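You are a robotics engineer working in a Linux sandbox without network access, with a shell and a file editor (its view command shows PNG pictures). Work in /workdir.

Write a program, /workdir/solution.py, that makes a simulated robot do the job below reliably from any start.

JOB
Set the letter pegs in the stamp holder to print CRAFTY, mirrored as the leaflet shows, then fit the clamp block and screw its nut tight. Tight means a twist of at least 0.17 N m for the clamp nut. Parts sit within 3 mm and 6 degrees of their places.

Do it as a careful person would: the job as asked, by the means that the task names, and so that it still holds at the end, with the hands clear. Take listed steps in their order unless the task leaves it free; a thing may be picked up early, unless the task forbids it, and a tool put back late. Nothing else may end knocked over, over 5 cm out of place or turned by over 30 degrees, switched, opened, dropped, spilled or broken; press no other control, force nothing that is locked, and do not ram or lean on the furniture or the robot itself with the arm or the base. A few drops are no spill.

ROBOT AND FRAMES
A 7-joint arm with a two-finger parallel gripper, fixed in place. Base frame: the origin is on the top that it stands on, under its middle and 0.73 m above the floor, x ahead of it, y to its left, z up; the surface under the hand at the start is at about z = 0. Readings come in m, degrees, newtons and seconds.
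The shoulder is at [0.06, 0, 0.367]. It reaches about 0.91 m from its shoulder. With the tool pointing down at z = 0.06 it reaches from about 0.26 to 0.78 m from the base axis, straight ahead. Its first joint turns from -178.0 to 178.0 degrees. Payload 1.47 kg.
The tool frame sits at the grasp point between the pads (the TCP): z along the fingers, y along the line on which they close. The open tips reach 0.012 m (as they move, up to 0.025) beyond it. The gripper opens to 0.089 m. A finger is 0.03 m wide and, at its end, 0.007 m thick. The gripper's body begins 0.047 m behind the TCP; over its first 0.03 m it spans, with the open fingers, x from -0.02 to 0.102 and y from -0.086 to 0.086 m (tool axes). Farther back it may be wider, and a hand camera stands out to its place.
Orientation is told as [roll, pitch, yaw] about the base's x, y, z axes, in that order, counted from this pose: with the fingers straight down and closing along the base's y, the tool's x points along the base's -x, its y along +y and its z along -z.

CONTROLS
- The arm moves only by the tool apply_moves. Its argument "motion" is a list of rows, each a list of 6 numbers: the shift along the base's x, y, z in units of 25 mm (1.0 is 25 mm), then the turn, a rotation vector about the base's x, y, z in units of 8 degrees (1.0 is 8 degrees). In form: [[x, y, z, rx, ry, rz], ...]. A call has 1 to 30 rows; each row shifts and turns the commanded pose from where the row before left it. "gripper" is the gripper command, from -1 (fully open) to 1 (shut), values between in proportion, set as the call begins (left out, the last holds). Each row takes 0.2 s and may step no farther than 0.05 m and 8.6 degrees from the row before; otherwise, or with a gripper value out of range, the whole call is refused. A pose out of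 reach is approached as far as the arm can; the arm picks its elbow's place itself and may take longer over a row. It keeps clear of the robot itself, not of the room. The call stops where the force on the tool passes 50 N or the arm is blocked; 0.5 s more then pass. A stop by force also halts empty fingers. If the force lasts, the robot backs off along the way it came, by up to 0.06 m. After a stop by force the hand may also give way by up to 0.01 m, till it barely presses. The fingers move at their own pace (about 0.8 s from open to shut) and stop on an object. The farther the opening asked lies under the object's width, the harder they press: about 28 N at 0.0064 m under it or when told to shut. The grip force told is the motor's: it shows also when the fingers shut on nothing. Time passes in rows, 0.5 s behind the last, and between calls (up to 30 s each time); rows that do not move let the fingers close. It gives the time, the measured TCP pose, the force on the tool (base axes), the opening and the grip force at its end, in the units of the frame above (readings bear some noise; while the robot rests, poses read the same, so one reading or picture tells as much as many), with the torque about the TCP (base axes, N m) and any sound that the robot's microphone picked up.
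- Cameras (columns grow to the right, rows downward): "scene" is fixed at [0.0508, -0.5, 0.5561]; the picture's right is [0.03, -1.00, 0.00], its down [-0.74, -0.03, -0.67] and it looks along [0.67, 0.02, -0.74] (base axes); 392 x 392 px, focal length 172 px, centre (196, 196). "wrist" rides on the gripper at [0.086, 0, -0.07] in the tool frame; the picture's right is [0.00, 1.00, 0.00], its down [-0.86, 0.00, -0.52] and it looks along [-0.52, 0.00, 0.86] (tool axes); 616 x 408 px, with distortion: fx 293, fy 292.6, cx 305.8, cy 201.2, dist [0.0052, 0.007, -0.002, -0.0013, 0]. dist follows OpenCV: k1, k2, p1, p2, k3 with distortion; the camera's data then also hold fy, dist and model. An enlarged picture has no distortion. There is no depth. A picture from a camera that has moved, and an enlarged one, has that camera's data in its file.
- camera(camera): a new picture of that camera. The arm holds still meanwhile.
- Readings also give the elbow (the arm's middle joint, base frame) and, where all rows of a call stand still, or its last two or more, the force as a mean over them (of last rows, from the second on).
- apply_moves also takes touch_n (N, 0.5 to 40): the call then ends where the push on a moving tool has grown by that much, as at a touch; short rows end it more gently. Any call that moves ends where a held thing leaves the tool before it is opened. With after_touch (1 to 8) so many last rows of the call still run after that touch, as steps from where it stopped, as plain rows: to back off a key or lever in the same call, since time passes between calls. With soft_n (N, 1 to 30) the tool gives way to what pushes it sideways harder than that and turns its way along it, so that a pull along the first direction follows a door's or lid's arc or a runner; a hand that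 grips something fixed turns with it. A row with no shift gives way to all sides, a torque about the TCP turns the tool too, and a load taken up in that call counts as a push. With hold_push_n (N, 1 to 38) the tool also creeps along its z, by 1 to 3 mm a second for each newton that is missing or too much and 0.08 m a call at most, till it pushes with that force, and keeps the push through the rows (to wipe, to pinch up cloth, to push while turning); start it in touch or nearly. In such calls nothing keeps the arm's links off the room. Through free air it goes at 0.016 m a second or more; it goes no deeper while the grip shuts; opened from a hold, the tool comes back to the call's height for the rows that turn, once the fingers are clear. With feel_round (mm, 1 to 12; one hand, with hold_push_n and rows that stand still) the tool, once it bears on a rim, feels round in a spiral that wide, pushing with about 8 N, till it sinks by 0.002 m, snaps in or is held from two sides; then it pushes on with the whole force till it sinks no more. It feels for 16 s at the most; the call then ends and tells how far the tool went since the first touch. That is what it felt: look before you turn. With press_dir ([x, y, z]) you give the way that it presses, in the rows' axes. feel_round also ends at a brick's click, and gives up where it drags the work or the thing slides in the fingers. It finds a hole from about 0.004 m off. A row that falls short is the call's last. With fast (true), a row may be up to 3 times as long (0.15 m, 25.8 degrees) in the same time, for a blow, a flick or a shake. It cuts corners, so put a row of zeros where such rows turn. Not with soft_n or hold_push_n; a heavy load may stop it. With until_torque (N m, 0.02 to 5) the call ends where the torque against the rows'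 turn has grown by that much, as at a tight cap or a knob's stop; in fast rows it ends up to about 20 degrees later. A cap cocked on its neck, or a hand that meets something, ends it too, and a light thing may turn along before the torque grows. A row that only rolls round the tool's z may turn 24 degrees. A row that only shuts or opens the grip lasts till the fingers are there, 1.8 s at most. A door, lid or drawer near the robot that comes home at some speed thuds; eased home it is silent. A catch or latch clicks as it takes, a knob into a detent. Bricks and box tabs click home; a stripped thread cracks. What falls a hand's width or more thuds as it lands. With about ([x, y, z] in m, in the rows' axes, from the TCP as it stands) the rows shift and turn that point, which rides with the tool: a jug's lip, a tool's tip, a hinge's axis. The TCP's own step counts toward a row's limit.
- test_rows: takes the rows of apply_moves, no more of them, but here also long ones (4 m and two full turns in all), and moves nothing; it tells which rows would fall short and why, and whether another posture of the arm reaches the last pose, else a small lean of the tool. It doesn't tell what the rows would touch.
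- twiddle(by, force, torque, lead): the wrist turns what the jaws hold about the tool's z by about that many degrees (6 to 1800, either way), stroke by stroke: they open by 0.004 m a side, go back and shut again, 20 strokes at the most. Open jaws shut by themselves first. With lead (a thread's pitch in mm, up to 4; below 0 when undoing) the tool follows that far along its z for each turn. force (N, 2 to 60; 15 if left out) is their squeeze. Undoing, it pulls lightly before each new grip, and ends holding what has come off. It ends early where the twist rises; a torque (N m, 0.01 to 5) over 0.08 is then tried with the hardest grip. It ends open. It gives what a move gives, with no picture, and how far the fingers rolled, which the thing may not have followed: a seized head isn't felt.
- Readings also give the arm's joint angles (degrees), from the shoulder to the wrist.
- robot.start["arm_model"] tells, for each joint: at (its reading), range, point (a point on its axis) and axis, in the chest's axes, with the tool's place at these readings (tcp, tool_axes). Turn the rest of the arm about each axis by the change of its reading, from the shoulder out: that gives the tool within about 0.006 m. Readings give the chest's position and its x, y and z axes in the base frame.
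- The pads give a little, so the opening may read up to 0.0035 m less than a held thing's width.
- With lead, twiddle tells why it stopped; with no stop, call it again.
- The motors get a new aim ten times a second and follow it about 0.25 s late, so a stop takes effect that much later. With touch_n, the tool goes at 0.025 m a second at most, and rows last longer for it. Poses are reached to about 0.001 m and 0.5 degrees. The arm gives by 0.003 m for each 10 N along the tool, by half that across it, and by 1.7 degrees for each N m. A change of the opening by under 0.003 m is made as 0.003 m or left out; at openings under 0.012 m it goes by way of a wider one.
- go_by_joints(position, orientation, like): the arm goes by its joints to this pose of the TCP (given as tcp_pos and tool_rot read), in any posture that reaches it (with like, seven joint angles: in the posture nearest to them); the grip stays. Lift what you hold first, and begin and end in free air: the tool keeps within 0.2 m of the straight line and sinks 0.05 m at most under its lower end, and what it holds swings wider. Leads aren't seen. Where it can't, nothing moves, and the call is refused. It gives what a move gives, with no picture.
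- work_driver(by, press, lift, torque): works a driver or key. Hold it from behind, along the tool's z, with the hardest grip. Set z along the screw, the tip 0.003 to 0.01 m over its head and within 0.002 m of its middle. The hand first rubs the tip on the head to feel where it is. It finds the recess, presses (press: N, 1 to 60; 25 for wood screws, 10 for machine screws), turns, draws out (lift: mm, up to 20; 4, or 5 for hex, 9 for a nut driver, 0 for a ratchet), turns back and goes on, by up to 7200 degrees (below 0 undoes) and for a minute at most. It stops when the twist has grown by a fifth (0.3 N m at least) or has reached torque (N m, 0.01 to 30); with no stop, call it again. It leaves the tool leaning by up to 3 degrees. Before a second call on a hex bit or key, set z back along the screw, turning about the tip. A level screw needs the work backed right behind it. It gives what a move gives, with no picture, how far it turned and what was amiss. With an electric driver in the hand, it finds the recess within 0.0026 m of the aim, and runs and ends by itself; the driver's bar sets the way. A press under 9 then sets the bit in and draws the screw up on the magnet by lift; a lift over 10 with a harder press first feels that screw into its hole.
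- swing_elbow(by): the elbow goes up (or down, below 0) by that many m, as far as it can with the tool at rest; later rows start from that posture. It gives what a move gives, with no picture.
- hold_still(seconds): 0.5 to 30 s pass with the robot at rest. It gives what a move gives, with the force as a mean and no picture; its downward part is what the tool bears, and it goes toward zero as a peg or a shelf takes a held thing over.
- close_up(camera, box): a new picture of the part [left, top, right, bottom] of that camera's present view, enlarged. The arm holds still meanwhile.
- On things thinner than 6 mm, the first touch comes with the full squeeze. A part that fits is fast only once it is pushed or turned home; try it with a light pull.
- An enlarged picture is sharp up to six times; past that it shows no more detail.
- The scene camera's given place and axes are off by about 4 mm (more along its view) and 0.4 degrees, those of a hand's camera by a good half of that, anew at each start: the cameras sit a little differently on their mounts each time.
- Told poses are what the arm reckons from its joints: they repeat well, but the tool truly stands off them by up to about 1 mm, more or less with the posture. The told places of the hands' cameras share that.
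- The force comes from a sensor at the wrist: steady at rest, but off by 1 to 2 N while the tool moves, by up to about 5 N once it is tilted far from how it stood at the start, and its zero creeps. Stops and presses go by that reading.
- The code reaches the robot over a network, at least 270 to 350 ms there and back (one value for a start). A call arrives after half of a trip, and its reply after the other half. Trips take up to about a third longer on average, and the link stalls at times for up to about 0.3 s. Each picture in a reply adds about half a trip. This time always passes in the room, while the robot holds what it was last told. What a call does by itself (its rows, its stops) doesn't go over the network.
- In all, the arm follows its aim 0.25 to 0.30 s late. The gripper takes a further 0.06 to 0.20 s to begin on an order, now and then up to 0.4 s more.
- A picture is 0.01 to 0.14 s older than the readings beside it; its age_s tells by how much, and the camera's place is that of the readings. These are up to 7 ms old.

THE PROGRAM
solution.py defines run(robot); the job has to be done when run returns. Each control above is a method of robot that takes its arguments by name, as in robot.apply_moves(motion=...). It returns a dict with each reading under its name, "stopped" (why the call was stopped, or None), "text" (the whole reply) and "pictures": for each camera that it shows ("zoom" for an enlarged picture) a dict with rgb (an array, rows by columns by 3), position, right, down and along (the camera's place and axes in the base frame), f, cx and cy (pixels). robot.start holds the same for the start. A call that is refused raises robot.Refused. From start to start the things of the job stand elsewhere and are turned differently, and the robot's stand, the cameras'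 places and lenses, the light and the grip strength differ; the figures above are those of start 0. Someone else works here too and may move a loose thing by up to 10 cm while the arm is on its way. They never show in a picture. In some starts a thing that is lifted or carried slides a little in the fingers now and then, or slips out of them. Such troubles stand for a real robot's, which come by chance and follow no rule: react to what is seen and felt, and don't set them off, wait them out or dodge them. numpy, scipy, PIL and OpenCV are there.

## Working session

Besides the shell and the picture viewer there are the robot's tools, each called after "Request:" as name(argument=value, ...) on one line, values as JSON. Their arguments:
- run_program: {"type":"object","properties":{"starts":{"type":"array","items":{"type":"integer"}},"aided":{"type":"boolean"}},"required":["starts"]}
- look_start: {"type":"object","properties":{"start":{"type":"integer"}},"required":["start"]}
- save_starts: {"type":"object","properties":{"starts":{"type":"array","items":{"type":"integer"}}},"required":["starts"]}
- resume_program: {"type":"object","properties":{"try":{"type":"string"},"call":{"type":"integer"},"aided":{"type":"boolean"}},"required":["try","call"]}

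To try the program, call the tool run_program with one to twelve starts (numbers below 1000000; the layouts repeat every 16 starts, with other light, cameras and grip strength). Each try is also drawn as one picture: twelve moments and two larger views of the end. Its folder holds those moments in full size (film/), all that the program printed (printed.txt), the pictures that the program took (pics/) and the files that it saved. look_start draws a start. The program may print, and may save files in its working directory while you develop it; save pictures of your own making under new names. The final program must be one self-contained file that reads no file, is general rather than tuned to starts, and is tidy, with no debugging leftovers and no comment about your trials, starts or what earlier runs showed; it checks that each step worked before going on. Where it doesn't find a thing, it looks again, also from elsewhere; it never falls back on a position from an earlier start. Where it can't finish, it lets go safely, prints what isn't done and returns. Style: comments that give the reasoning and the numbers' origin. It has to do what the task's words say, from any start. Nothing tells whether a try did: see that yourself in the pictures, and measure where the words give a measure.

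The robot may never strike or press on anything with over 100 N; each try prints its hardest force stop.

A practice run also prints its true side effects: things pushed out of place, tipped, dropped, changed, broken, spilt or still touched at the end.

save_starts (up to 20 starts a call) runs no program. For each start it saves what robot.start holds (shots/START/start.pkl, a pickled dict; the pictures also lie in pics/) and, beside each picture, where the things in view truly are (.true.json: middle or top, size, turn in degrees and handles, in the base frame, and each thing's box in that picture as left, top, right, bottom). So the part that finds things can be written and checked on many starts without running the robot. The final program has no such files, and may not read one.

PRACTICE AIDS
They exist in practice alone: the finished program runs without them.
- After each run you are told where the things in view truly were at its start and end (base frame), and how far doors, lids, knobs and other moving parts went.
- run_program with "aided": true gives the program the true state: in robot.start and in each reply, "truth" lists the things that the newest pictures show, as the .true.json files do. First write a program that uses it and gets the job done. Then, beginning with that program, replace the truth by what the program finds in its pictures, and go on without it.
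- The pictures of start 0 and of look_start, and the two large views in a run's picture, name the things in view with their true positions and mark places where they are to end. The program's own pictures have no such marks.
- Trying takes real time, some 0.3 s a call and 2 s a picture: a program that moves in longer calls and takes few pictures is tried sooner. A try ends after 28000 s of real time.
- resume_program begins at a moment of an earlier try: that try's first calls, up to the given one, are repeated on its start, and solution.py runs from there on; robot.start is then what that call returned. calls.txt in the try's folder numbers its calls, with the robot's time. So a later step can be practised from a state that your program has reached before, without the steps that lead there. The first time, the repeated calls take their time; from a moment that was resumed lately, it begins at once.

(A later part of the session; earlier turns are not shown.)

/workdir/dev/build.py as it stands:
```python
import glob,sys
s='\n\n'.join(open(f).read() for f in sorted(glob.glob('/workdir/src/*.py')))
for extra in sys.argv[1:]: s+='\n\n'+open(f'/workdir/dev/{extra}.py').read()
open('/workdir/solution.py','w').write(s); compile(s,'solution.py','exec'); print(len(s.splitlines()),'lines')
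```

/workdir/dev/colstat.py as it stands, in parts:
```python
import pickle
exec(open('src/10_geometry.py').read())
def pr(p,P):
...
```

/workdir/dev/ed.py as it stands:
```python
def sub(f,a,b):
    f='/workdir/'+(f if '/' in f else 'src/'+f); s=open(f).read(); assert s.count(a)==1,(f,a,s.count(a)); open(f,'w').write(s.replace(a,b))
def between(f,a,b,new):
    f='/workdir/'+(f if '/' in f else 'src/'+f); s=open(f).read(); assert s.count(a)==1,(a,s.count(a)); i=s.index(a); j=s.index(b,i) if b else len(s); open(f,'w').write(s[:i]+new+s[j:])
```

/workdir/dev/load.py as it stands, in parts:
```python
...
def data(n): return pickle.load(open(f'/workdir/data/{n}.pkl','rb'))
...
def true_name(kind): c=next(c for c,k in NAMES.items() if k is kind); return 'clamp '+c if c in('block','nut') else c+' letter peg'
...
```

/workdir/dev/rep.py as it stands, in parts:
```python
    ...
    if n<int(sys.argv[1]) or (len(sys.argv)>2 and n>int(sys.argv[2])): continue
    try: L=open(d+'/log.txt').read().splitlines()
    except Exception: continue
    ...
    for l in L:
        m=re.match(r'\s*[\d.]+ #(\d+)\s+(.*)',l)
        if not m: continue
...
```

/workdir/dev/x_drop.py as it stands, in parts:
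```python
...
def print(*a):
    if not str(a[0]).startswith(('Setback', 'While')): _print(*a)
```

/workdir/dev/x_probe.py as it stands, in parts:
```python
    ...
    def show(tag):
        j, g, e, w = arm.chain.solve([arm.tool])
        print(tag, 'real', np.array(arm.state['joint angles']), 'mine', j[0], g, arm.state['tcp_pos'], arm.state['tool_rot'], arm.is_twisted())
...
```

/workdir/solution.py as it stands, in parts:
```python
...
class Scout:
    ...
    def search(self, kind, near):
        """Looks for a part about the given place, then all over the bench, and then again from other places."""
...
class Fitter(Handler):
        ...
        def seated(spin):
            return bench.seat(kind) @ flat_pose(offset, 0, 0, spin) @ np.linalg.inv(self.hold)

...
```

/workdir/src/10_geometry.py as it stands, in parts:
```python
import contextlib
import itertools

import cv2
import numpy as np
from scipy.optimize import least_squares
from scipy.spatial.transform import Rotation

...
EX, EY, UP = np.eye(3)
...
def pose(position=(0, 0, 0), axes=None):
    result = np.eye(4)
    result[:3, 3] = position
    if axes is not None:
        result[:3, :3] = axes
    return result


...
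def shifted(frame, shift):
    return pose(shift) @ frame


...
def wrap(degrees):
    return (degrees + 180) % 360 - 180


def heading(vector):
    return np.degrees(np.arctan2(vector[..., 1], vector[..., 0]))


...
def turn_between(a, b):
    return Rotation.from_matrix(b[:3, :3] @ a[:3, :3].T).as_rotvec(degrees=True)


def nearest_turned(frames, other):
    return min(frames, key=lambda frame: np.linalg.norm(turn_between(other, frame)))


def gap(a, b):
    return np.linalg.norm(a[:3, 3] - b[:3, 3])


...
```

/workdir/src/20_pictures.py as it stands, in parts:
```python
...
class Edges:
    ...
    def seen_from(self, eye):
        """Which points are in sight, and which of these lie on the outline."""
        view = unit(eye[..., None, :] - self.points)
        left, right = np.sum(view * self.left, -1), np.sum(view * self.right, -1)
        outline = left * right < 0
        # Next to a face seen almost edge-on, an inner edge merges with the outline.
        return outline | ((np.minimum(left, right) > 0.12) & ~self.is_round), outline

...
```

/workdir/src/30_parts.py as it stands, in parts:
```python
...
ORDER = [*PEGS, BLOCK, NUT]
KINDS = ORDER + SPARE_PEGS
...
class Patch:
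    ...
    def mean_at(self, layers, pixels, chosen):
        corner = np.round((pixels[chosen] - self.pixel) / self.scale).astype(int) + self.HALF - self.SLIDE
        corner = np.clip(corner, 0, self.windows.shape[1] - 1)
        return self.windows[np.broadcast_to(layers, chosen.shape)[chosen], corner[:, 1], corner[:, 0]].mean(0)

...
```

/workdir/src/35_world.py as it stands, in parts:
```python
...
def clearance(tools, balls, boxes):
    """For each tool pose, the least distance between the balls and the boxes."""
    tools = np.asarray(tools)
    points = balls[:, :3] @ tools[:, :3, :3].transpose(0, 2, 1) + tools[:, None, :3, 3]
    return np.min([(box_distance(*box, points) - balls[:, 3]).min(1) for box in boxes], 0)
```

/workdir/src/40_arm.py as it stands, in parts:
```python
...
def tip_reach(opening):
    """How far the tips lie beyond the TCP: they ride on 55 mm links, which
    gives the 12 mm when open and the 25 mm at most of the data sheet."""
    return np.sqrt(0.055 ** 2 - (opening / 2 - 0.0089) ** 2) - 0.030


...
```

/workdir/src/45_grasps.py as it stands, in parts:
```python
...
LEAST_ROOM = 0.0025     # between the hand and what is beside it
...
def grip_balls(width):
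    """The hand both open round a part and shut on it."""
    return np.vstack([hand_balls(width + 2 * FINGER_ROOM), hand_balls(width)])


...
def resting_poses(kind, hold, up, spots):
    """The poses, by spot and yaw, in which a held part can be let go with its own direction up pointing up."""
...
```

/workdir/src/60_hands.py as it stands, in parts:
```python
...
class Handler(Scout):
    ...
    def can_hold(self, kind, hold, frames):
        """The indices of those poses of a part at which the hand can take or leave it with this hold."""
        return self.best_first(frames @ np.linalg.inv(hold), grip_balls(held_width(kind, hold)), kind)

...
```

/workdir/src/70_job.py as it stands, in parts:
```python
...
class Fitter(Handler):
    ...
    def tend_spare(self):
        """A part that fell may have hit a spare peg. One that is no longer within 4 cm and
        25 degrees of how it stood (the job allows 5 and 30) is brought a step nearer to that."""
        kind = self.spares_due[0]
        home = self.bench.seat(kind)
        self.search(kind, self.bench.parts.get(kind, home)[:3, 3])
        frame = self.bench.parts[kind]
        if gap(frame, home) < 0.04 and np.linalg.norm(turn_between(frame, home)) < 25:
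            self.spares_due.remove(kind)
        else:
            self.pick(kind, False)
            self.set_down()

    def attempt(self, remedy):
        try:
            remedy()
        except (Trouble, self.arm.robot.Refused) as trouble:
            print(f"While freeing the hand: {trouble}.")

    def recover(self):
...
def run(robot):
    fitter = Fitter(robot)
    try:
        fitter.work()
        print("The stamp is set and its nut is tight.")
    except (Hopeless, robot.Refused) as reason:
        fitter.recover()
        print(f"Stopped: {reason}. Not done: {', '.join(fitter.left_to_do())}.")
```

```bash
cd /workdir && sed -n 110,400p src/30_parts.py
```

```text
def mark_contrast(picture, kind, frame):
    """Up to 0.5 if the marks in sight are dark, down to -0.5 if they are not,
    and 0 if they face away."""
    eye, total = within(frame, picture.eye), hub_contrast(picture, frame) if kind is NUT else 0.0
    for side in (-1, 1):
        marks = carry(frame, kind.marks[kind.marks[:, 2] * side > 0])
        face = carry(frame, kind.skin[kind.normals[:, 2] * side > 0.5])
        # A face of the nut that mirrors the mat is no brighter than its hole.
        if len(marks) and (kind is not NUT or side * frame[2, 2] > 0.5):
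            bright = np.percentile(sample(picture.rgb, picture.pixels(face)).max(-1), 60) + 1
            dark = ramp(sample(picture.rgb, picture.pixels(marks)).max(-1) / bright, 0.85, 0.65)
            facing = ramp(side * unit(eye - side * kind.half[2] * UP)[2], 0.3, 0.42)
            total += facing * np.mean((dark - 0.5) * picture.shows(marks))
    return total


def likeliest_twin(pictures, kind, frame):
    return max((frame @ pose(axes=twin) for twin in kind.twins),
               key=lambda twin: sum(mark_contrast(picture, kind, twin) for picture in pictures))


def colour_match(picture, kind, frame):
    """How far the part's colour fills its outline and goes on past it, and the
    share of the part that is in sight."""
    eye, points = within(frame, picture.eye), carry(frame, kind.skin)
    facing = np.maximum(np.sum(unit(eye - kind.skin) * kind.normals, -1), 0)
    weight = facing * picture.shows(points)
    inside = weight @ kind.likeness(sample(picture.rgb, picture.pixels(points))) / (weight.sum() + 1e-6)
    rim = kind.edges.points[kind.edges.seen_from(eye)[1]]
    outside = kind.likeness(sample(picture.rgb, picture.pixels(carry(frame, rim + 0.004 * unit(rim))))).mean()
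    return inside, outside, weight.sum() / facing.sum()


class Sighting:
    """A part's pose as found in pictures, and how well they bear it out."""

    def __init__(self, kind, frame, pictures, edge_share):
        self.kind, self.pictures, self.as_fitted = kind, pictures, frame
        twins = [frame @ pose(axes=twin) for twin in kind.twins]
        marks = [sum(mark_contrast(picture, kind, twin) for picture in pictures) for twin in twins]
        self.frame = twins[int(np.argmax(marks))]
        # Shade and glare change the marks' contrast by up to 0.15.
        self.twins = [twins[k] for k in np.argsort(marks)[::-1] if marks[k] > max(marks) - 0.15]
        colours = np.array([colour_match(picture, kind, frame) for picture in pictures])
        inside, outside, self.in_sight = np.average(colours, 0, colours[:, 2] + 1e-6)
        # Edges and marks alone could be another peg's; even in deep shade a third of the colour shows.
        self.score = (0.55 * edge_share + 0.3 * inside - 0.1 * outside + 0.3 * np.clip(max(marks), -0.5, 0.5)
                      ) * ramp(self.in_sight, 0.1, 0.3) * ramp(inside, 0.05, 0.2)

    def frame_like(self, former):
        """Of the poses that look alike in the pictures, the one nearest to the former."""
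        frames = self.twins
        if self.kind is BLOCK:
            frames = [frame @ pose(axes=turn(EX, 180 * (frame[2, 2] < -0.3))) for frame in frames]
            frames += [frame @ pose(axes=turn(EX, 180)) for frame in frames if frame[2, 2] < 0.3]
        if former is None:
            return frames[0]
        if self.kind.is_round:
            frames = [pose(frame[:3, 3], swing(former[:3, 2], frame[:3, 2]) @ former[:3, :3]) for frame in frames]
        return nearest_turned(frames, former)


def best(sightings):
    return max(sightings, key=lambda each: each.score)


def likely_pixels(picture, kinds, mat):
    """For each kind, the pixels about which the picture has that kind's colour
    and stands out from the mat or the table."""
    small = cv2.resize(picture.rgb, None, fx=0.25, fy=0.25, interpolation=cv2.INTER_AREA)
    pixels = np.stack(np.meshgrid(*map(np.arange, small.shape[1::-1])), -1) * 4 + 1.5
    points = picture.on_level(pixels, MAT_TOP)
    outside = beyond_mat(mat, points)
    in_sight = picture.shows(points)
    millimetre = 0.001 / 4 / np.median(picture.pixel_size(points))
    odd, pad = np.ones(outside.shape), min(int(35 * millimetre), 120)
    for ground, edge in ((outside < 0, outside < 0.004), (outside > 0, outside > -0.004)):
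        if np.any(ground & in_sight):
            usual = np.median(small[ground & in_sight], axis=0)
            plain = np.where((ground & in_sight)[..., None], small, usual) - usual
            plain = np.clip(np.pad(plain, ((pad, pad), (pad, pad), (0, 0))) + usual, 0, 255)
            around = cv2.medianBlur(np.uint8(plain), 2 * pad + 1)[pad:-pad, pad:-pad]
            differs = ramp(np.linalg.norm(small - around, axis=-1) / (around.mean(-1) + 25), 0.1, 0.3)
            odd = np.where(edge, np.minimum(odd, differs), odd)
    for kind in kinds:
        evidence = cv2.GaussianBlur(kind.likeness(small) * odd * in_sight, (0, 0), 7 * millimetre)
        # The paper and the table are much like the white peg, so the last turns go to the mat alone.
        for region in [True] * 5 + [outside < 0] * 2:
            evidence *= region
            best = np.unravel_index(evidence.argmax(), evidence.shape)
            if evidence[best] > 0.15:
                yield kind, pixels[best]
                evidence[np.linalg.norm(points - points[best], axis=-1) < 0.028] = 0


class Patch:
    """A square of a picture, redrawn at about 1 mm a pixel for trying many poses."""

    HALF, SLIDE = 72, 22

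    def __init__(self, picture, kind, point):
        self.picture, self.kind, self.pixel = picture, kind, picture.pixels(point)
        self.scale = 0.001 / picture.pixel_size(point)
        grid = np.stack(np.meshgrid(*[np.arange(-self.HALF, self.HALF + 1)] * 2), -1)
        rgb = sample(cv2.GaussianBlur(picture.rgb, (0, 0), 0.4 * self.scale), self.pixel + self.scale * grid)
        down, right = np.gradient(np.log(rgb + 20), axis=(0, 1))
        layers = []
        for direction in np.arange(8) * np.pi / 8:
            # The change across this direction less that along it, so that grain and spots don't count.
            cos, sin = np.cos(direction), np.sin(direction)
            net = np.linalg.norm(cos * right + sin * down, axis=-1) - np.linalg.norm(cos * down - sin * right, axis=-1)
            layers.append(cv2.GaussianBlur(cv2.dilate(ramp(net, 0.015, 0.09), np.ones((2, 2))), (0, 0), 0.9))
        bright = rgb.max(-1) + 1
        dark = ramp(bright / cv2.morphologyEx(bright, cv2.MORPH_CLOSE, np.ones((9, 9))), 0.9, 0.6)
        layers += [cv2.GaussianBlur(layer, (0, 0), 0.8) for layer in (kind.likeness(rgb), dark - 0.4)]
        size = 2 * self.SLIDE + 1
        self.windows = np.lib.stride_tricks.sliding_window_view(np.float32(layers), (size, size), (1, 2))[..., ::2, ::2]

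    def slides(self, points):
        """Where in the maps of scores the points lie."""
        steps = np.round(((self.picture.pixels(points) - self.pixel) / self.scale + self.SLIDE) / 2).astype(int)
        return np.ravel_multi_index(steps.T[::-1], self.windows.shape[3:], mode="clip")

    def mean_at(self, layers, pixels, chosen):
        corner = np.round((pixels[chosen] - self.pixel) / self.scale).astype(int) + self.HALF - self.SLIDE
        corner = np.clip(corner, 0, self.windows.shape[1] - 1)
        return self.windows[np.broadcast_to(layers, chosen.shape)[chosen], corner[:, 1], corner[:, 0]].mean(0)

    def scores(self, frame):
        """How well the part's edges, colour and marks fit, for every slide in steps of 2 mm."""
        kind, picture = self.kind, self.picture
        eye = within(frame, picture.eye)
        pixels, across = kind.sparse_edges.in_picture(picture, frame)
        edges = self.mean_at(np.round(heading(across) / 22.5).astype(int) % 8, pixels, kind.sparse_edges.seen_from(eye)[0])
        facing = np.sum(unit(eye - kind.skin) * kind.normals, -1) > 0.2
        colour = self.mean_at(8, picture.pixels(carry(frame, kind.skin)), facing)
        marks = []
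        for twin in kind.twins:
            # On an upright face, shade would pass for a mark.
            on_top = kind.marks[:, 2] * (frame[2, :3] @ twin[:, 2]) > 0.7 * kind.half[2]
            pixels = picture.pixels(carry(frame, kind.marks @ twin.T))
            marks.append(self.mean_at(9, pixels, on_top) if on_top.any() else 0 * colour)
        return (2 * edges + colour + 1.5 * np.max(marks, 0)).ravel()


def likely_poses(patches, point, turns, rises=(0,)):
    """Each turn with the place within 14 mm of the point that suits the patches
    best, and its score; the best first."""
    steps = np.arange(-0.014, 0.015, 0.002)
    places = point + np.stack(np.meshgrid(steps, steps, rises), -1).reshape(-1, 3)
    slides, found = [patch.slides(places) for patch in patches], []
    for axes in turns:
        total = sum(patch.scores(pose(point, axes))[slide] for patch, slide in zip(patches, slides))
        found.append((total.max(), pose(places[total.argmax()], axes)))
    return sorted(found, key=lambda each: -each[0])


def fit_part(pictures, kind, place, spreads, reach=0.003):
    """Fits a part's edges to pictures; place(numbers) gives the part's pose."""
    frame = place(np.zeros(len(spreads)))
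    shows_relief = abs(frame[2, 2]) > 0.4 and all(
        unit(within(frame, picture.eye))[2] * kind.relief_side > 0.3 for picture in pictures)
    numbers, share = fit_edges(kind.all_edges if shows_relief else kind.edges, pictures,
                               lambda numbers: (place(numbers), np.eye(4)), spreads, np.geomspace(reach, 0.0008, 5))
    return Sighting(kind, place(numbers), pictures, share)


def sight_near(pictures, kind, frame):
    """Fits a part of which the height and the tilt are known."""
    def place(numbers):
        return pose(frame[:3, 3] + (*numbers[:2], 0), turn(UP, numbers[2]) @ frame[:3, :3])

    return fit_part(pictures, kind, place, (0.005, 0.005, 10))


def sight_held(picture, kind, tool, hold, pivot):
    """Between flat pads a part can only slide along them and swivel about the
    line of the jaws. One picture tells distance poorly, so the part is taken to
    slide the way that its weight pulls. Far-off poses are tried if the expected
    one doesn't fit, and have to fit clearly better."""
    down = unit(-tool[2, :3] * (1, 0, 1))

    def fit(slide, swivel, spread):
        def place(numbers):
            return (tool @ pose(pivot + (slide + numbers[0]) * down + numbers[1] * EY, turn(EY, swivel + numbers[2]))
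                    @ pose(-pivot) @ hold)

        return fit_part([picture], kind, place, (spread, 0.0005, 1000 * spread))

    expected = fit(0, 0, 0.002)
    if expected.score > 0.8:
        return expected
    other = best([fit(slide, swivel, 0.005) for slide in (0, 0.004, 0.008, 0.012) for swivel in (-30, -12, 0, 12, 30)])
    return other if other.score > max(expected.score + 0.06, SURE) else expected


def sight_seated(picture, kind, seat):
    """Fits a part that should be in its seat; one that sits too high seems shifted."""
    def place(numbers):
        return seat @ pose((*numbers[:2], 0), turn(EY, numbers[2]))

    return fit_part([picture], kind, place, (0.003, 0.001, 2), reach=0.004)


def laid_flat(kind, frame, mat):
    """The nearest pose in which a part rests flat on the mat or the table."""
    up = frame[2, :3]
    if kind.is_round and abs(up[2]) < 0.7:
        up = up * (1, 1, 0)
    else:
        up = up * (np.arange(3) == np.abs(up).argmax())
    axes = swing(frame[:3, :3] @ up, UP) @ frame[:3, :3]
    if kind is BLOCK and axes[2, 2] < -0.5:     # the block is the same either way up
        axes = axes @ turn(EX, 180)
    support = MAT_TOP * (beyond_mat(mat, frame[:3, 3]) < 0)
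    return pose((*frame[:2, 3], support + kind.depth_below(axes)), axes)


def sight_flat(picture, kind, pixel, mat):
    """The best pose for a part that rests flat on the mat or the table about this pixel."""
    point = picture.on_level(pixel, 0.018)
    patch, beyond, tries = Patch(picture, kind, point), beyond_mat(mat, point), []
    for rest, (support, side) in itertools.product(kind.rests, ((MAT_TOP, -1), (0, 1))):
        if beyond * side > -0.015:
            yaws = [0] if kind.is_round and abs(rest[2, 2]) > 0.5 else range(0, 180, 10)
            middle = picture.on_level(pixel, support + kind.depth_below(rest))
            tries.append((*likely_poses([patch], middle, [turn(UP, yaw) @ rest for yaw in yaws])[0], side))
    top, sightings = max(each[0] for each in tries), []
    for score, frame, side in tries:
        if score > 0.75 * top:
            sighting = sight_near([picture], kind, likeliest_twin([picture], kind, frame))
            sighting.score *= ramp(sighting.in_sight, 0.2, 0.9)
            # On the mat a part needs its middle over it, and on the table all of its foot clear of it.
            foot = carry(sighting.frame, kind.hull if side > 0 else [(0, 0, 0)])
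            sighting.score -= 0.1 * ramp(-(beyond_mat(mat, foot) * side).min(), 0, 0.003)
            sightings.append(sighting)
    return best(sightings)


# Turns spread so closely that, with a part's twins, one is within about 10 degrees of any.
ANY_TURNS = Rotation.random(700, random_state=0).as_matrix()
NUDGES = Rotation.from_rotvec(np.random.default_rng(0).normal(0, 6, (40, 3)), degrees=True).as_matrix()


def sight_askew(pictures, kind, point, solids=()):
    """The best pose about a point for a part that may lean or lie on anything.
    It takes two pictures or more to tell its height. A pose that sinks into one
    of the solids gets a handicap."""
    patches = [Patch(picture, kind, point) for picture in pictures]
    rises = np.arange(-0.021, 0.022, 0.003) if len(pictures) > 1 else [0]
    choices = [NUDGES @ frame[:3, :3] for _, frame in likely_poses(patches, point, ANY_TURNS, rises)[:5]]
    # Most often it lies level after all, so each way of doing that is followed up too.
    choices += [[turn(UP, yaw) @ rest for yaw in range(0, 180, 6)] for rest in kind.rests]
    sightings = []
    for turns in choices:
        frame = likeliest_twin(pictures, kind, likely_poses(patches, point, turns, rises)[0][1])
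        for reach in (0.003, 0.0015):
            def place(numbers):
                return pose(frame[:3, 3] + numbers[:3], turn(numbers[3:], 1) @ frame[:3, :3])

            sighting = fit_part(pictures, kind, place, (0.003, 0.003, 0.003, 6, 6, 6), reach)
            frame = sighting.frame
        sunk = -min([box_distance(*box, carry(frame, kind.hull)).min() for box in solids], default=0)
        sighting.score -= 0.25 * ramp(sunk, 0.0015, 0.005)
        sightings.append(sighting)
    return best(sightings)


def sight_parts(pictures, kinds, mat, known):
    """The best sighting of each kind that the pictures bear out: where it was
    known to be, or flat somewhere else. A patch of a picture counts for one part
    only, the one that fits it best."""
    sightings = [sight_flat(picture, kind, pixel, mat)
                 for picture in pictures for kind, pixel in likely_pixels(picture, kinds, mat)]
    for each in sightings:
        each.score -= 0.05 * (each.kind in known)       # it takes more to believe that a part has moved
    for picture, kind in itertools.product(pictures, kinds):
        if kind in known and colour_match(picture, kind, known[kind])[2] > 0.3:
            sightings.append(sight_near([picture], kind, known[kind]))
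            sightings[-1].score += 0.1 * (sightings[-1].in_sight - 0.8)
    found = {}
    for each in sorted(sightings, key=lambda each: -each.score):
        picture = each.pictures[0]
        ground = picture.on_level(picture.pixels(each.frame[:3, 3]), 0)
        taken = [(other.frame, other.kind.half) for other in found.values()]
        if each.score > SURE and each.kind not in found and not hidden(picture.eye, ground, taken):
            found[each.kind] = each
    return found
```

```bash
cd /workdir && ls src && python - <<'EOF'
exec(open('/workdir/dev/ed.py').read())
sub('10_geometry.py', '''import contextlib
import itertools
''', '''"""Sets the letter pegs to print CRAFTY, fits the clamp block and tightens its nut.

The fixed camera finds the mat. The hand camera then finds the holder and the
parts, by fitting models of their edges, colours and letters to its pictures;
views of the holder from four sides also correct that camera's mount.

The parts go in from the holder's closed end on: Y, T, F, A, R, C, the block,
the nut. Each is looked at just before it is taken, in the fingers over its
seat, and once more when it is seated. A part that lies on its side, or can't be
reached in a way that suits the holder, is first set down better on a free spot.
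Whatever goes wrong, the hand is emptied and freed, and the next step is chosen
from what the pictures then show.

The sizes of the parts, the holder and the mat were measured in pictures; those
of the hand and its camera are the data sheet's, rounded out from pictures.
"""

import contextlib
import itertools
''')
EOF
python dev/build.py && python - <<'EOF'
import ast,re,collections
s=open('/workdir/solution.py').read(); t=ast.parse(s)
defs=[]
for n in ast.walk(t):
    if isinstance(n,(ast.FunctionDef,ast.ClassDef)): defs.append(n.name)
for n in t.body:
    if isinstance(n,ast.Assign):
        for x in ast.walk(n.targets[0]):
            if isinstance(x,ast.Name): defs.append(x.id)
uses=collections.Counter()
for n in ast.walk(t):
    if isinstance(n,ast.Name) and isinstance(n.ctx,ast.Load): uses[n.id]+=1
    if isinstance(n,ast.Attribute) and isinstance(n.ctx,ast.Load): uses[n.attr]+=1
print('unused defs',[d for d in defs if not uses[d]])
attrs={n.attr for n in ast.walk(t) if isinstance(n,ast.Attribute) and isinstance(n.ctx,ast.Store)}
print('unused attrs',[a for a in attrs if not uses[a]])
for n in t.body:
    if isinstance(n,(ast.Import,ast.ImportFrom)):
        for a in n.names:
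            if not uses[a.asname or a.name]: print('unused import',a.name)
# unused locals / args
for f in ast.walk(t):
    if isinstance(f,ast.FunctionDef):
        st={x.id for x in ast.walk(f) if isinstance(x,ast.Name) and isinstance(x.ctx,ast.Store)}|{a.arg for a in f.args.args}
        ld={x.id for x in ast.walk(f) if isinstance(x,ast.Name) and isinstance(x.ctx,ast.Load)}
        u=st-ld-{'_','self'}
        if u: print(f.name,u)
print('long lines',[(i+1,len(l)) for i,l in enumerate(s.splitlines()) if len(l)>120])
print([l for l in s.splitlines() if re.search(r'(#|""").*\b(start|trial|run|runs|earlier|debug|TODO)\b',l)])
print([l.strip() for l in s.splitlines() if 'print(' in l or 'open(' in l])
EOF
```

```text
10_geometry.py
20_pictures.py
25_bench.py
30_parts.py
35_world.py
40_arm.py
45_grasps.py
50_worker.py
60_hands.py
70_job.py
2070 lines
unused defs ['run']
unused attrs []
unused import least_squares
long lines [(467, 123), (670, 123), (1270, 126), (1292, 121), (1294, 122), (1380, 121), (1624, 122), (1659, 121), (2036, 125)]
['    """The edge lines of an upright prism; the section runs anticlockwise."""', '# From the closed end to the stud. Seen from above the word runs from right to left, as on the leaflet.', '    """Poses from start (left out) to end, one for each row."""', '        """Whether the controller has let the wrist turn over, or run its last joint to its end at 175 degrees."""', '# N m, one for each run of two turns; the nut needs about six turns. 0.25 is half as']
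['print(f"While freeing the hand: {trouble}.")', 'print(f"Setback: {trouble}.")', 'print("The stamp is set and its nut is tight.")', 'print(f"Stopped: {reason}. Not done: {\', \'.join(fitter.left_to_do())}.")']
```

```bash
cd /workdir && for n in 467 670 1270 1292 1294 1380 1624 1659 2036; do sed -n "${n}p" solution.py; done; grep -l least_squares dev/*.py; grep -n "truth\|aided" solution.py
```

```text
        self.corners = np.array([(*point, z) for z in (self.hull[:, 2].min(), self.hull[:, 2].max()) for point in section])
        edges = self.mean_at(np.round(heading(across) / 22.5).astype(int) % 8, pixels, kind.sparse_edges.seen_from(eye)[0])
            worth = np.minimum(cover, 0.55) + 40 * np.minimum(room, 0.008) + 20 * np.minimum(np.minimum(height, above), 0.005)
            tools = [pose(middle + aside * axes[:, 0] + (top - depth + tip_reach(width)) * UP, axes) for depth in depths]
            free = clearance([shifted(tool, 0.002 * UP) for tool in tools], grip_balls(width), ground + near) > LEAST_ROOM
        for height, inner, outer in ((0, 0, 1), (0.15, 0, 1), (0.15, 0.36, 0.68), (0.22, 0.36, 0.62), (0.3, 0.38, 0.55)):
            if self.can_hold(kind, hold, frame[None]) and self.can_hold(kind, hold, resting_poses(kind, hold, up, spots)):
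            bench.parts[kind] = frame = nearest_turned([bench.parts[kind] @ pose(axes=twin) for twin in twins], expected)
        return [f"fit {kind.name}" for kind in ORDER[len(self.fitted):]] + [f"check {kind.name}" for kind in self.spares_due]
dev/tri.py
```

```bash
cd /workdir && python - <<'EOF'
exec(open('/workdir/dev/ed.py').read())
sub('10_geometry.py','from scipy.optimize import least_squares\n','')
sub('30_parts.py','''        self.corners = np.array([(*point, z) for z in (self.hull[:, 2].min(), self.hull[:, 2].max()) for point in section])
''','''        ends = self.hull[:, 2].min(), self.hull[:, 2].max()
        self.corners = np.array([(*point, z) for z in ends for point in section])
''')
sub('30_parts.py','''        edges = self.mean_at(np.round(heading(across) / 22.5).astype(int) % 8, pixels, kind.sparse_edges.seen_from(eye)[0])
''','''        directions = np.round(heading(across) / 22.5).astype(int) % 8
        edges = self.mean_at(directions, pixels, kind.sparse_edges.seen_from(eye)[0])
''')
sub('45_grasps.py','''            worth = np.minimum(cover, 0.55) + 40 * np.minimum(room, 0.008) + 20 * np.minimum(np.minimum(height, above), 0.005)
''','''            worth = (np.minimum(cover, 0.55) + 40 * np.minimum(room, 0.008)
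                     + 20 * np.minimum(np.minimum(height, above), 0.005))
''')
sub('45_grasps.py','''            tools = [pose(middle + aside * axes[:, 0] + (top - depth + tip_reach(width)) * UP, axes) for depth in depths]
            # The tips may come closer to what is under them than to what is beside them.
            free = clearance([shifted(tool, 0.002 * UP) for tool in tools], grip_balls(width), ground + near) > LEAST_ROOM
''','''            at_top = middle + aside * axes[:, 0] + (top + tip_reach(width)) * UP
            tools = np.array([pose(at_top - depth * UP, axes) for depth in depths])
            # The tips may come closer to what is under them than to what is beside them.
            free = clearance(shifted(tools, 0.002 * UP), grip_balls(width), ground + near) > LEAST_ROOM
''')
sub('50_worker.py','''        for height, inner, outer in ((0, 0, 1), (0.15, 0, 1), (0.15, 0.36, 0.68), (0.22, 0.36, 0.62), (0.3, 0.38, 0.55)):
''','''        # The higher the hand goes, the narrower is the ring round the base in which it can turn every way.
        rings = (0, 0, 1), (0.15, 0, 1), (0.15, 0.36, 0.68), (0.22, 0.36, 0.62), (0.3, 0.38, 0.55)
        for height, inner, outer in rings:
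''')
sub('60_hands.py','''            if self.can_hold(kind, hold, frame[None]) and self.can_hold(kind, hold, resting_poses(kind, hold, up, spots)):
''','''            if (self.can_hold(kind, hold, frame[None])
                    and self.can_hold(kind, hold, resting_poses(kind, hold, up, spots))):
''')
sub('60_hands.py','''            bench.parts[kind] = frame = nearest_turned([bench.parts[kind] @ pose(axes=twin) for twin in twins], expected)
''','''            frame = nearest_turned([bench.parts[kind] @ pose(axes=twin) for twin in twins], expected)
            bench.parts[kind] = frame
''')
sub('70_job.py','''        return [f"fit {kind.name}" for kind in ORDER[len(self.fitted):]] + [f"check {kind.name}" for kind in self.spares_due]
''','''        return ([f"fit {kind.name}" for kind in ORDER[len(self.fitted):]]
                + [f"check {kind.name}" for kind in self.spares_due])
''')
EOF
python dev/build.py; cat dev/spy.py | head -130; cat dev/t_end.py
```

```text
2078 lines
# ---- dev only: logs what the program does, and compares with the truth when aided
import pickle, time, traceback
np.set_printoptions(precision=1, suppress=True, linewidth=200)
_NAMES = dict(zip(KINDS, ['red letter peg','white letter peg','orange letter peg','blue letter peg','yellow letter peg','green letter peg','clamp block','clamp nut','pink letter peg','purple letter peg']))
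_S = dict(t=0, truth={}, depth=0, log=None, n=0, shots=[], state=[])
def _log(*a):
    _S['log'].write(f"{_S['t']:6.1f} #{_S['n']:<3d} " + ' ' * _S['depth'] + ' '.join(str(x) for x in a) + '\n'); _S['log'].flush()
class _Robot:
    def __init__(s, robot): s._r = robot; s.start = robot.start; s.Refused = robot.Refused
    def __getattr__(s, name):
        def call(**kw):
            _S['n'] += 1
            r = getattr(s._r, name)(**kw)
            _S['t'] = r.get('t', _S['t'])
            if 'truth' in r and r.get('pictures'): _S['truth'] = {t['name']: t for t in r['truth']} if isinstance(r['truth'], list) else r['truth']
            odd = {k: v for k, v in r.items() if k not in ('t','tcp_pos','tool_rot','force','ft_torque','gripper_width','finger_force','joint angles','elbow','chest position','chest axes','stopped','text','pictures','truth','mean force') and 'joints allow' not in k and 'stops so' not in k}
            if name == 'go_by_joints': _log('!! by joints', r['joint angles'])
            if name == 'close_up': _S['shots'].append(dict(r['pictures']['zoom'], n=_S['n'], truth=_S['truth']))
            if name not in ('test_rows','camera','go_by_joints') and name != 'close_up' and name != 'swing_elbow' and (r['stopped'] or odd or name != 'apply_moves' or len(kw) > 1) and not ('gripper' in kw and kw['gripper'] < 1):
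                _log('.', name, {k: (round(v, 3) if isinstance(v, float) else v) for k, v in kw.items() if k != 'motion'}, 'z%.4f w%.4f' % (r['tcp_pos'][2], r['gripper_width']), 'F', r.get('mean force', r['force']), 'q7 %.0f' % r['joint angles'][6], str(r['stopped'] or '').replace('the force on the tool changed by as much as was asked','touch')[:50], str({k: v for k, v in odd.items() if 'stopped' not in k} or '')[:200])
            return r
        return call
def _err(kind, frame):
    T = _S['truth'].get(_NAMES[kind])
    if not T: return ''
    c = carry(frame, (0, 0, 0.001 if 'peg' in kind.name else -0.0015 * (kind is NUT)))
    return f"err {(c - T['centre']) * 1e3} dyaw {wrap(heading(frame[:3,0]) - T['yaw']):.1f} tilt {angle(frame[:3,2], UP):.0f}/{T.get('tilt')}"
def _wrap(cls, name, after=None):
    inner = getattr(cls, name)
    def outer(self, *a, **k):
        _log(name, *[x.name for x in a if isinstance(x, Kind)]); _S['depth'] += 1
        try:
            r = inner(self, *a, **k)
            if after: after(self, r, *a)
            return r
        except Trouble as t: _log('!!', t); raise
        finally: _S['depth'] -= 1
    setattr(cls, name, outer)
def _after_note(self, found, *a):
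    for k, s in found.items():
        if len(a[0]) > 2 or np.linalg.norm(s.pictures[0].pixels(s.frame[:3,3]) - np.array(s.pictures[0].rgb.shape[1::-1]) / 2) < 120 or s.score < .75:
            _log(f'= {k.name} {s.score:.2f} at', within(self.bench.mat, s.frame[:3,3]) * 1e3, _err(k, self.bench.parts[k]))
def _after_cal(self, r):
    T = _S['truth'].get('stamp holder'); h = self.bench.holder
    _log('= mount', self.mount[:3,3] * 1e3, 'holder z %.1f' % (h[2,3] * 1e3), *(((h[:2,3] - T['centre'][:2]) * 1e3, 'dyaw %.2f' % wrap(heading(h[:3,0]) - T['yaw'])) if T else ()))
def _after_hold(self, r, *a):
    _log('= hold', self.hold[:3,3] * 1e3, 'swivel %.1f' % np.degrees(np.arcsin(self.hold[0,2])), _err(self.held, self.arm.tool @ self.hold))
def _after_seated(self, r, kind, shot):
    T = _S['truth'].get(_NAMES[kind]); H = _S['truth'].get('stamp holder')
    _log('=', r, within(self.bench.seat(kind), self.bench.parts[kind][:3,3]) * 1e3, _err(kind, self.bench.parts[kind]))
def _after_over(self, r, kind, *a):
    _log('=', r[1], 'w %.0f' % (held_width(kind, r[0]) * 1e3), 'hold', r[0][:3,3] * 1e3, 'pitch %.0f' % angle((self.bench.parts[kind] @ np.linalg.inv(r[0]))[:3,2], -UP))
_AFTER = dict(note=_after_note, calibrate=_after_cal, look_at_hold=_after_hold, is_seated=_after_seated, come_over=_after_over)
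for _cls in (Scout, Handler, Fitter):
    for _name, _f in list(vars(_cls).items()):
        if callable(_f) and _name not in ('__init__','balls','above','reachable','route','go_to_first','go_to_view','shoot','develop','shot_of','work','lower','room_for','best_first','grasps','check_grip','lift','shots_over','room_for_links','strays','round_nut','lets_go_on','can_hold','confirm','next_step','attempt','links_stay_clear','grasps_in_turn','left_to_do','fitted_boxes','pick_or_neighbour') and not _name.startswith('_') and not getattr(_f, 'quiet', 0):
            _wrap(_cls, _name, _AFTER.get(_name))
_sight_held, _sight_seated = sight_held, sight_seated
def sight_held(*a):
    T = _S['truth'].get(_NAMES[a[1]])
    s = _sight_held(*a); _log('~ held %.2f' % s.score, np.round(s.terms * 100), 'was', a[3][:3,3] * 1e3, 'true', T and within(a[2], T['centre']) * 1e3); _S['state'].append(('held', _S['n'], a[1].name, a[0].camera, a[0].blinds, a[2:], s.frame)); return s
def sight_seated(*a):
    s = _sight_seated(*a); _log('~ seated %.2f' % s.score, np.round(s.terms * 100)); _S['state'].append(('seated', _S['n'], a[1].name, a[0].camera, a[0].blinds, a[2:], s.frame)); return s
_sight_askew = sight_askew
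def sight_askew(*a):
    s = _sight_askew(*a); _log('~ askew x%d %s %.2f' % (len(a[0]), a[1].name, s.score), np.round(s.terms * 100), 'at', within(_S['me'].bench.mat, s.frame[:3,3]) * 1e3, _err(a[1], s.frame))
    if len(a[0]) > 1: pickle.dump((a[0], a[1].name, a[2:], s.frame, _S['truth'].get(_NAMES[a[1]])), open('askew%d.pkl' % _S['n'], 'wb')) if 0 else _S['state'].append(('askew', _S['n'], a[1].name, [p.camera for p in a[0]], [p.blinds for p in a[0]], a[2:], s.frame))
    return s
_init = Scout.__init__
def _keep(self, robot): _S['me'] = self; _init(self, robot)
Scout.__init__ = _keep
_run = run
def run(robot):
    _S['log'] = open('log.txt', 'w'); t0 = time.process_time()
    try: _run(_Robot(robot))
    except Exception: _log(traceback.format_exc()); print(traceback.format_exc()[-700:])
    me = _S['me']
    print('t %.0f cpu %.0f calls %d' % (_S['t'], time.process_time() - t0, _S['n']))
    pickle.dump(dict(shots=[{k: v for k, v in s.items() if k != 'rgb'} for s in _S['shots']], state=_S['state'], mount=me.mount, gains=me.gains, holder=me.bench and me.bench.holder, leaflet=me.bench and me.bench.leaflet), open('spy.pkl', 'wb'))
_Sighting = Sighting
class Sighting(_Sighting):
    def __init__(s, kind, frame, pictures, e): _Sighting.__init__(s, kind, frame, pictures, e); s._e = e
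    @property
    def terms(s):
        c = np.array([colour_match(p, s.kind, s.as_fitted) for p in s.pictures]); c = np.average(c, 0, c[:, 2] + 1e-6)
        return np.array([s._e, c[0], c[1], sum(mark_contrast(p, s.kind, s.frame) for p in s.pictures), c[2]])
# true offsets of the parts from their seats at the last picture of each try
exec(open('/workdir/dev/load.py').read())
for d in sorted(glob.glob('/workdir/runs/*')):
    n=int(d.split('/')[-1][:3])
    if n<int(sys.argv[1]) or (len(sys.argv)>2 and n>int(sys.argv[2])): continue
    try: S=pickle.load(open(d+'/spy.pkl','rb'))
    except Exception: continue
    T={}
    for s in S['shots']: T.update(s['truth'])
    if 'stamp holder' not in T: continue
    H=T['stamp holder']; b=Bench(flat_pose(*H['centre'][:2],0,H['yaw']))
    print(d.split('/')[-1],*[f"{k.name.split()[1][:2]}"+str(np.round(within(b.seat(k),T[true_name(k)]['centre'])*1e3-(0,0,1 if k in PEGS else -1.5*(k is NUT)),1)).replace('  ',' ') for k in ORDER])
```

```bash
cd /workdir && cat > dev/t_moved.py <<'EOF'
# things that changed place before the hand first took them
exec(open('/workdir/dev/load.py').read())
import re
for d in sorted(glob.glob('/workdir/runs/*')):
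    try: S=pickle.load(open(d+'/spy.pkl','rb')); log=open(d+'/log.txt').read()
    except Exception: continue
    first={}; out=[]
    grab={}
    cur=None
    for l in log.splitlines():
        m=re.match(r'\s*[\d.]+ #(\d+)\s+(.*)',l)
        if not m: continue
        if m[2].startswith('pick '): cur=m[2][5:].strip()
        if "'gripper': 1.0" in m[2] and cur: grab.setdefault(cur,int(m[1]))
    names={true_name(k):k.name for k in KINDS}
    for s in S['shots']:
        for n,t in s['truth'].items():
            if s['n']>grab.get(names.get(n),1e9): continue
            if n in first:
                a=first[n]; dd=np.linalg.norm(np.subtract(t['centre'],a['centre']))
                if dd>.006: out.append(f"{n.split()[0]+n.split()[1][:2]} #{s['n']} {dd*1e3:.0f}mm dyaw {wrap(t['yaw']-a['yaw']):.0f} tilt {a.get('tilt')}->{t.get('tilt')}")
            first[n]=t
    if out: print(d.split('/')[-1],out)
EOF
python dev/t_moved.py | cut -c1-250
```

```text
017_start1 ['stampho #319 112mm dyaw -20 tilt 0->19']
027_start35 ['clampnu #339 6mm dyaw -5 tilt 0->0', 'clampnu #385 7mm dyaw 3 tilt 0->0']
031_start58 ['greenle #804 12mm dyaw 2 tilt 0->0']
038_start67 ['greenle #58 46mm dyaw 160 tilt 0->101']
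038_start76 ['bluele #137 43mm dyaw -4 tilt 0->108']
038_start91 ['pinkle #645 44mm dyaw 140 tilt 0->90']
041_start83 ['greenle #1095 17mm dyaw 38 tilt 0->0']
042_start83 ['redle #232 13mm dyaw 18 tilt 0->53', 'whitele #232 26mm dyaw 76 tilt 0->87', 'stampho #232 9mm dyaw 5 tilt 0->8']
```

```bash
cd /workdir && cat > dev/t_moved2.py <<'EOF'
exec(open('/workdir/dev/load.py').read())
import re,collections
by=collections.defaultdict(list)
for d in sorted(glob.glob('/workdir/runs/*')):
    try: S=pickle.load(open(d+'/spy.pkl','rb'))
    except Exception: continue
    n=int(d.split('start')[-1]); first={}
    for s in S['shots']:
        for k,t in s['truth'].items(): first.setdefault(k,t)
    ref=data(n%16)['truth']
    out=[f"{k} {np.linalg.norm(np.subtract(t['centre'],ref[k]['centre']))*1e3:.0f}" for k,t in first.items() if k in ref and np.linalg.norm(np.subtract(t['centre'],ref[k]['centre']))>.006]
    by[bool(out)].append(d.split('/')[-1])
    if out: print(d.split('/')[-1],out)
print(len(by[False]),'runs with no difference')
EOF
python dev/t_moved2.py | cut -c1-220; grep -il "someone\|moved by\|disturb" runs/*/*.txt | head
```

```text
022_start7 ['red letter peg 241', 'white letter peg 186', 'orange letter peg 411', 'blue letter peg 151', 'yellow letter peg 275', 'clamp block 200', 'clamp nut 161', 'green letter peg 158']
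034_start53 ['red letter peg 332', 'white letter peg 196']
035_start78 ['red letter peg 439', 'white letter peg 165', 'orange letter peg 152', 'blue letter peg 316']
036_start78 ['red letter peg 439', 'white letter peg 165', 'orange letter peg 152', 'blue letter peg 316']
037_start78 ['red letter peg 439', 'white letter peg 165', 'orange letter peg 152', 'blue letter peg 316']
040_start35 ['red letter peg 283', 'white letter peg 80', 'orange letter peg 218', 'blue letter peg 168', 'yellow letter peg 378', 'green letter peg 106', 'clamp block 168', 'clamp nut 134']
042_start83 ['red letter peg 284', 'white letter peg 80', 'orange letter peg 153']
043_start83 ['red letter peg 284', 'white letter peg 80', 'orange letter peg 153']
57 runs with no difference
```

```bash
cd /workdir && python - <<'EOF'
exec(open('/workdir/dev/ed.py').read())
sub('70_job.py','''        if gap(frame, home) < 0.04 and np.linalg.norm(turn_between(frame, home)) < 25:
            self.spares_due.remove(kind)
        else:
''','''        if gap(frame, home) < 0.04:
            may_stay = np.linalg.norm(turn_between(frame, home)) < 25
        else:
            # A blow would not carry it that far upright: unless this hand did, someone else wants it there.
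            may_stay = frame[2, 2] > 0.9 and not self.bench.spots_tried[kind]
        if may_stay:
            self.spares_due.remove(kind)
        else:
''')
sub('70_job.py','''            except (Trouble, self.arm.robot.Refused) as trouble:
                print(f"Setback: {trouble}.")
''','''            # A fit that has nothing to go by ends in a ValueError; that too calls for another look.
            except (Trouble, self.arm.robot.Refused, ValueError) as trouble:
                print(f"Setback: {trouble}.")
''')
sub('70_job.py','''    except (Hopeless, robot.Refused) as reason:
''','''    except Exception as reason:     # whatever has stopped the work, the hand must not be left in it
''')
EOF
python dev/build.py spy
```

```text
2172 lines
```

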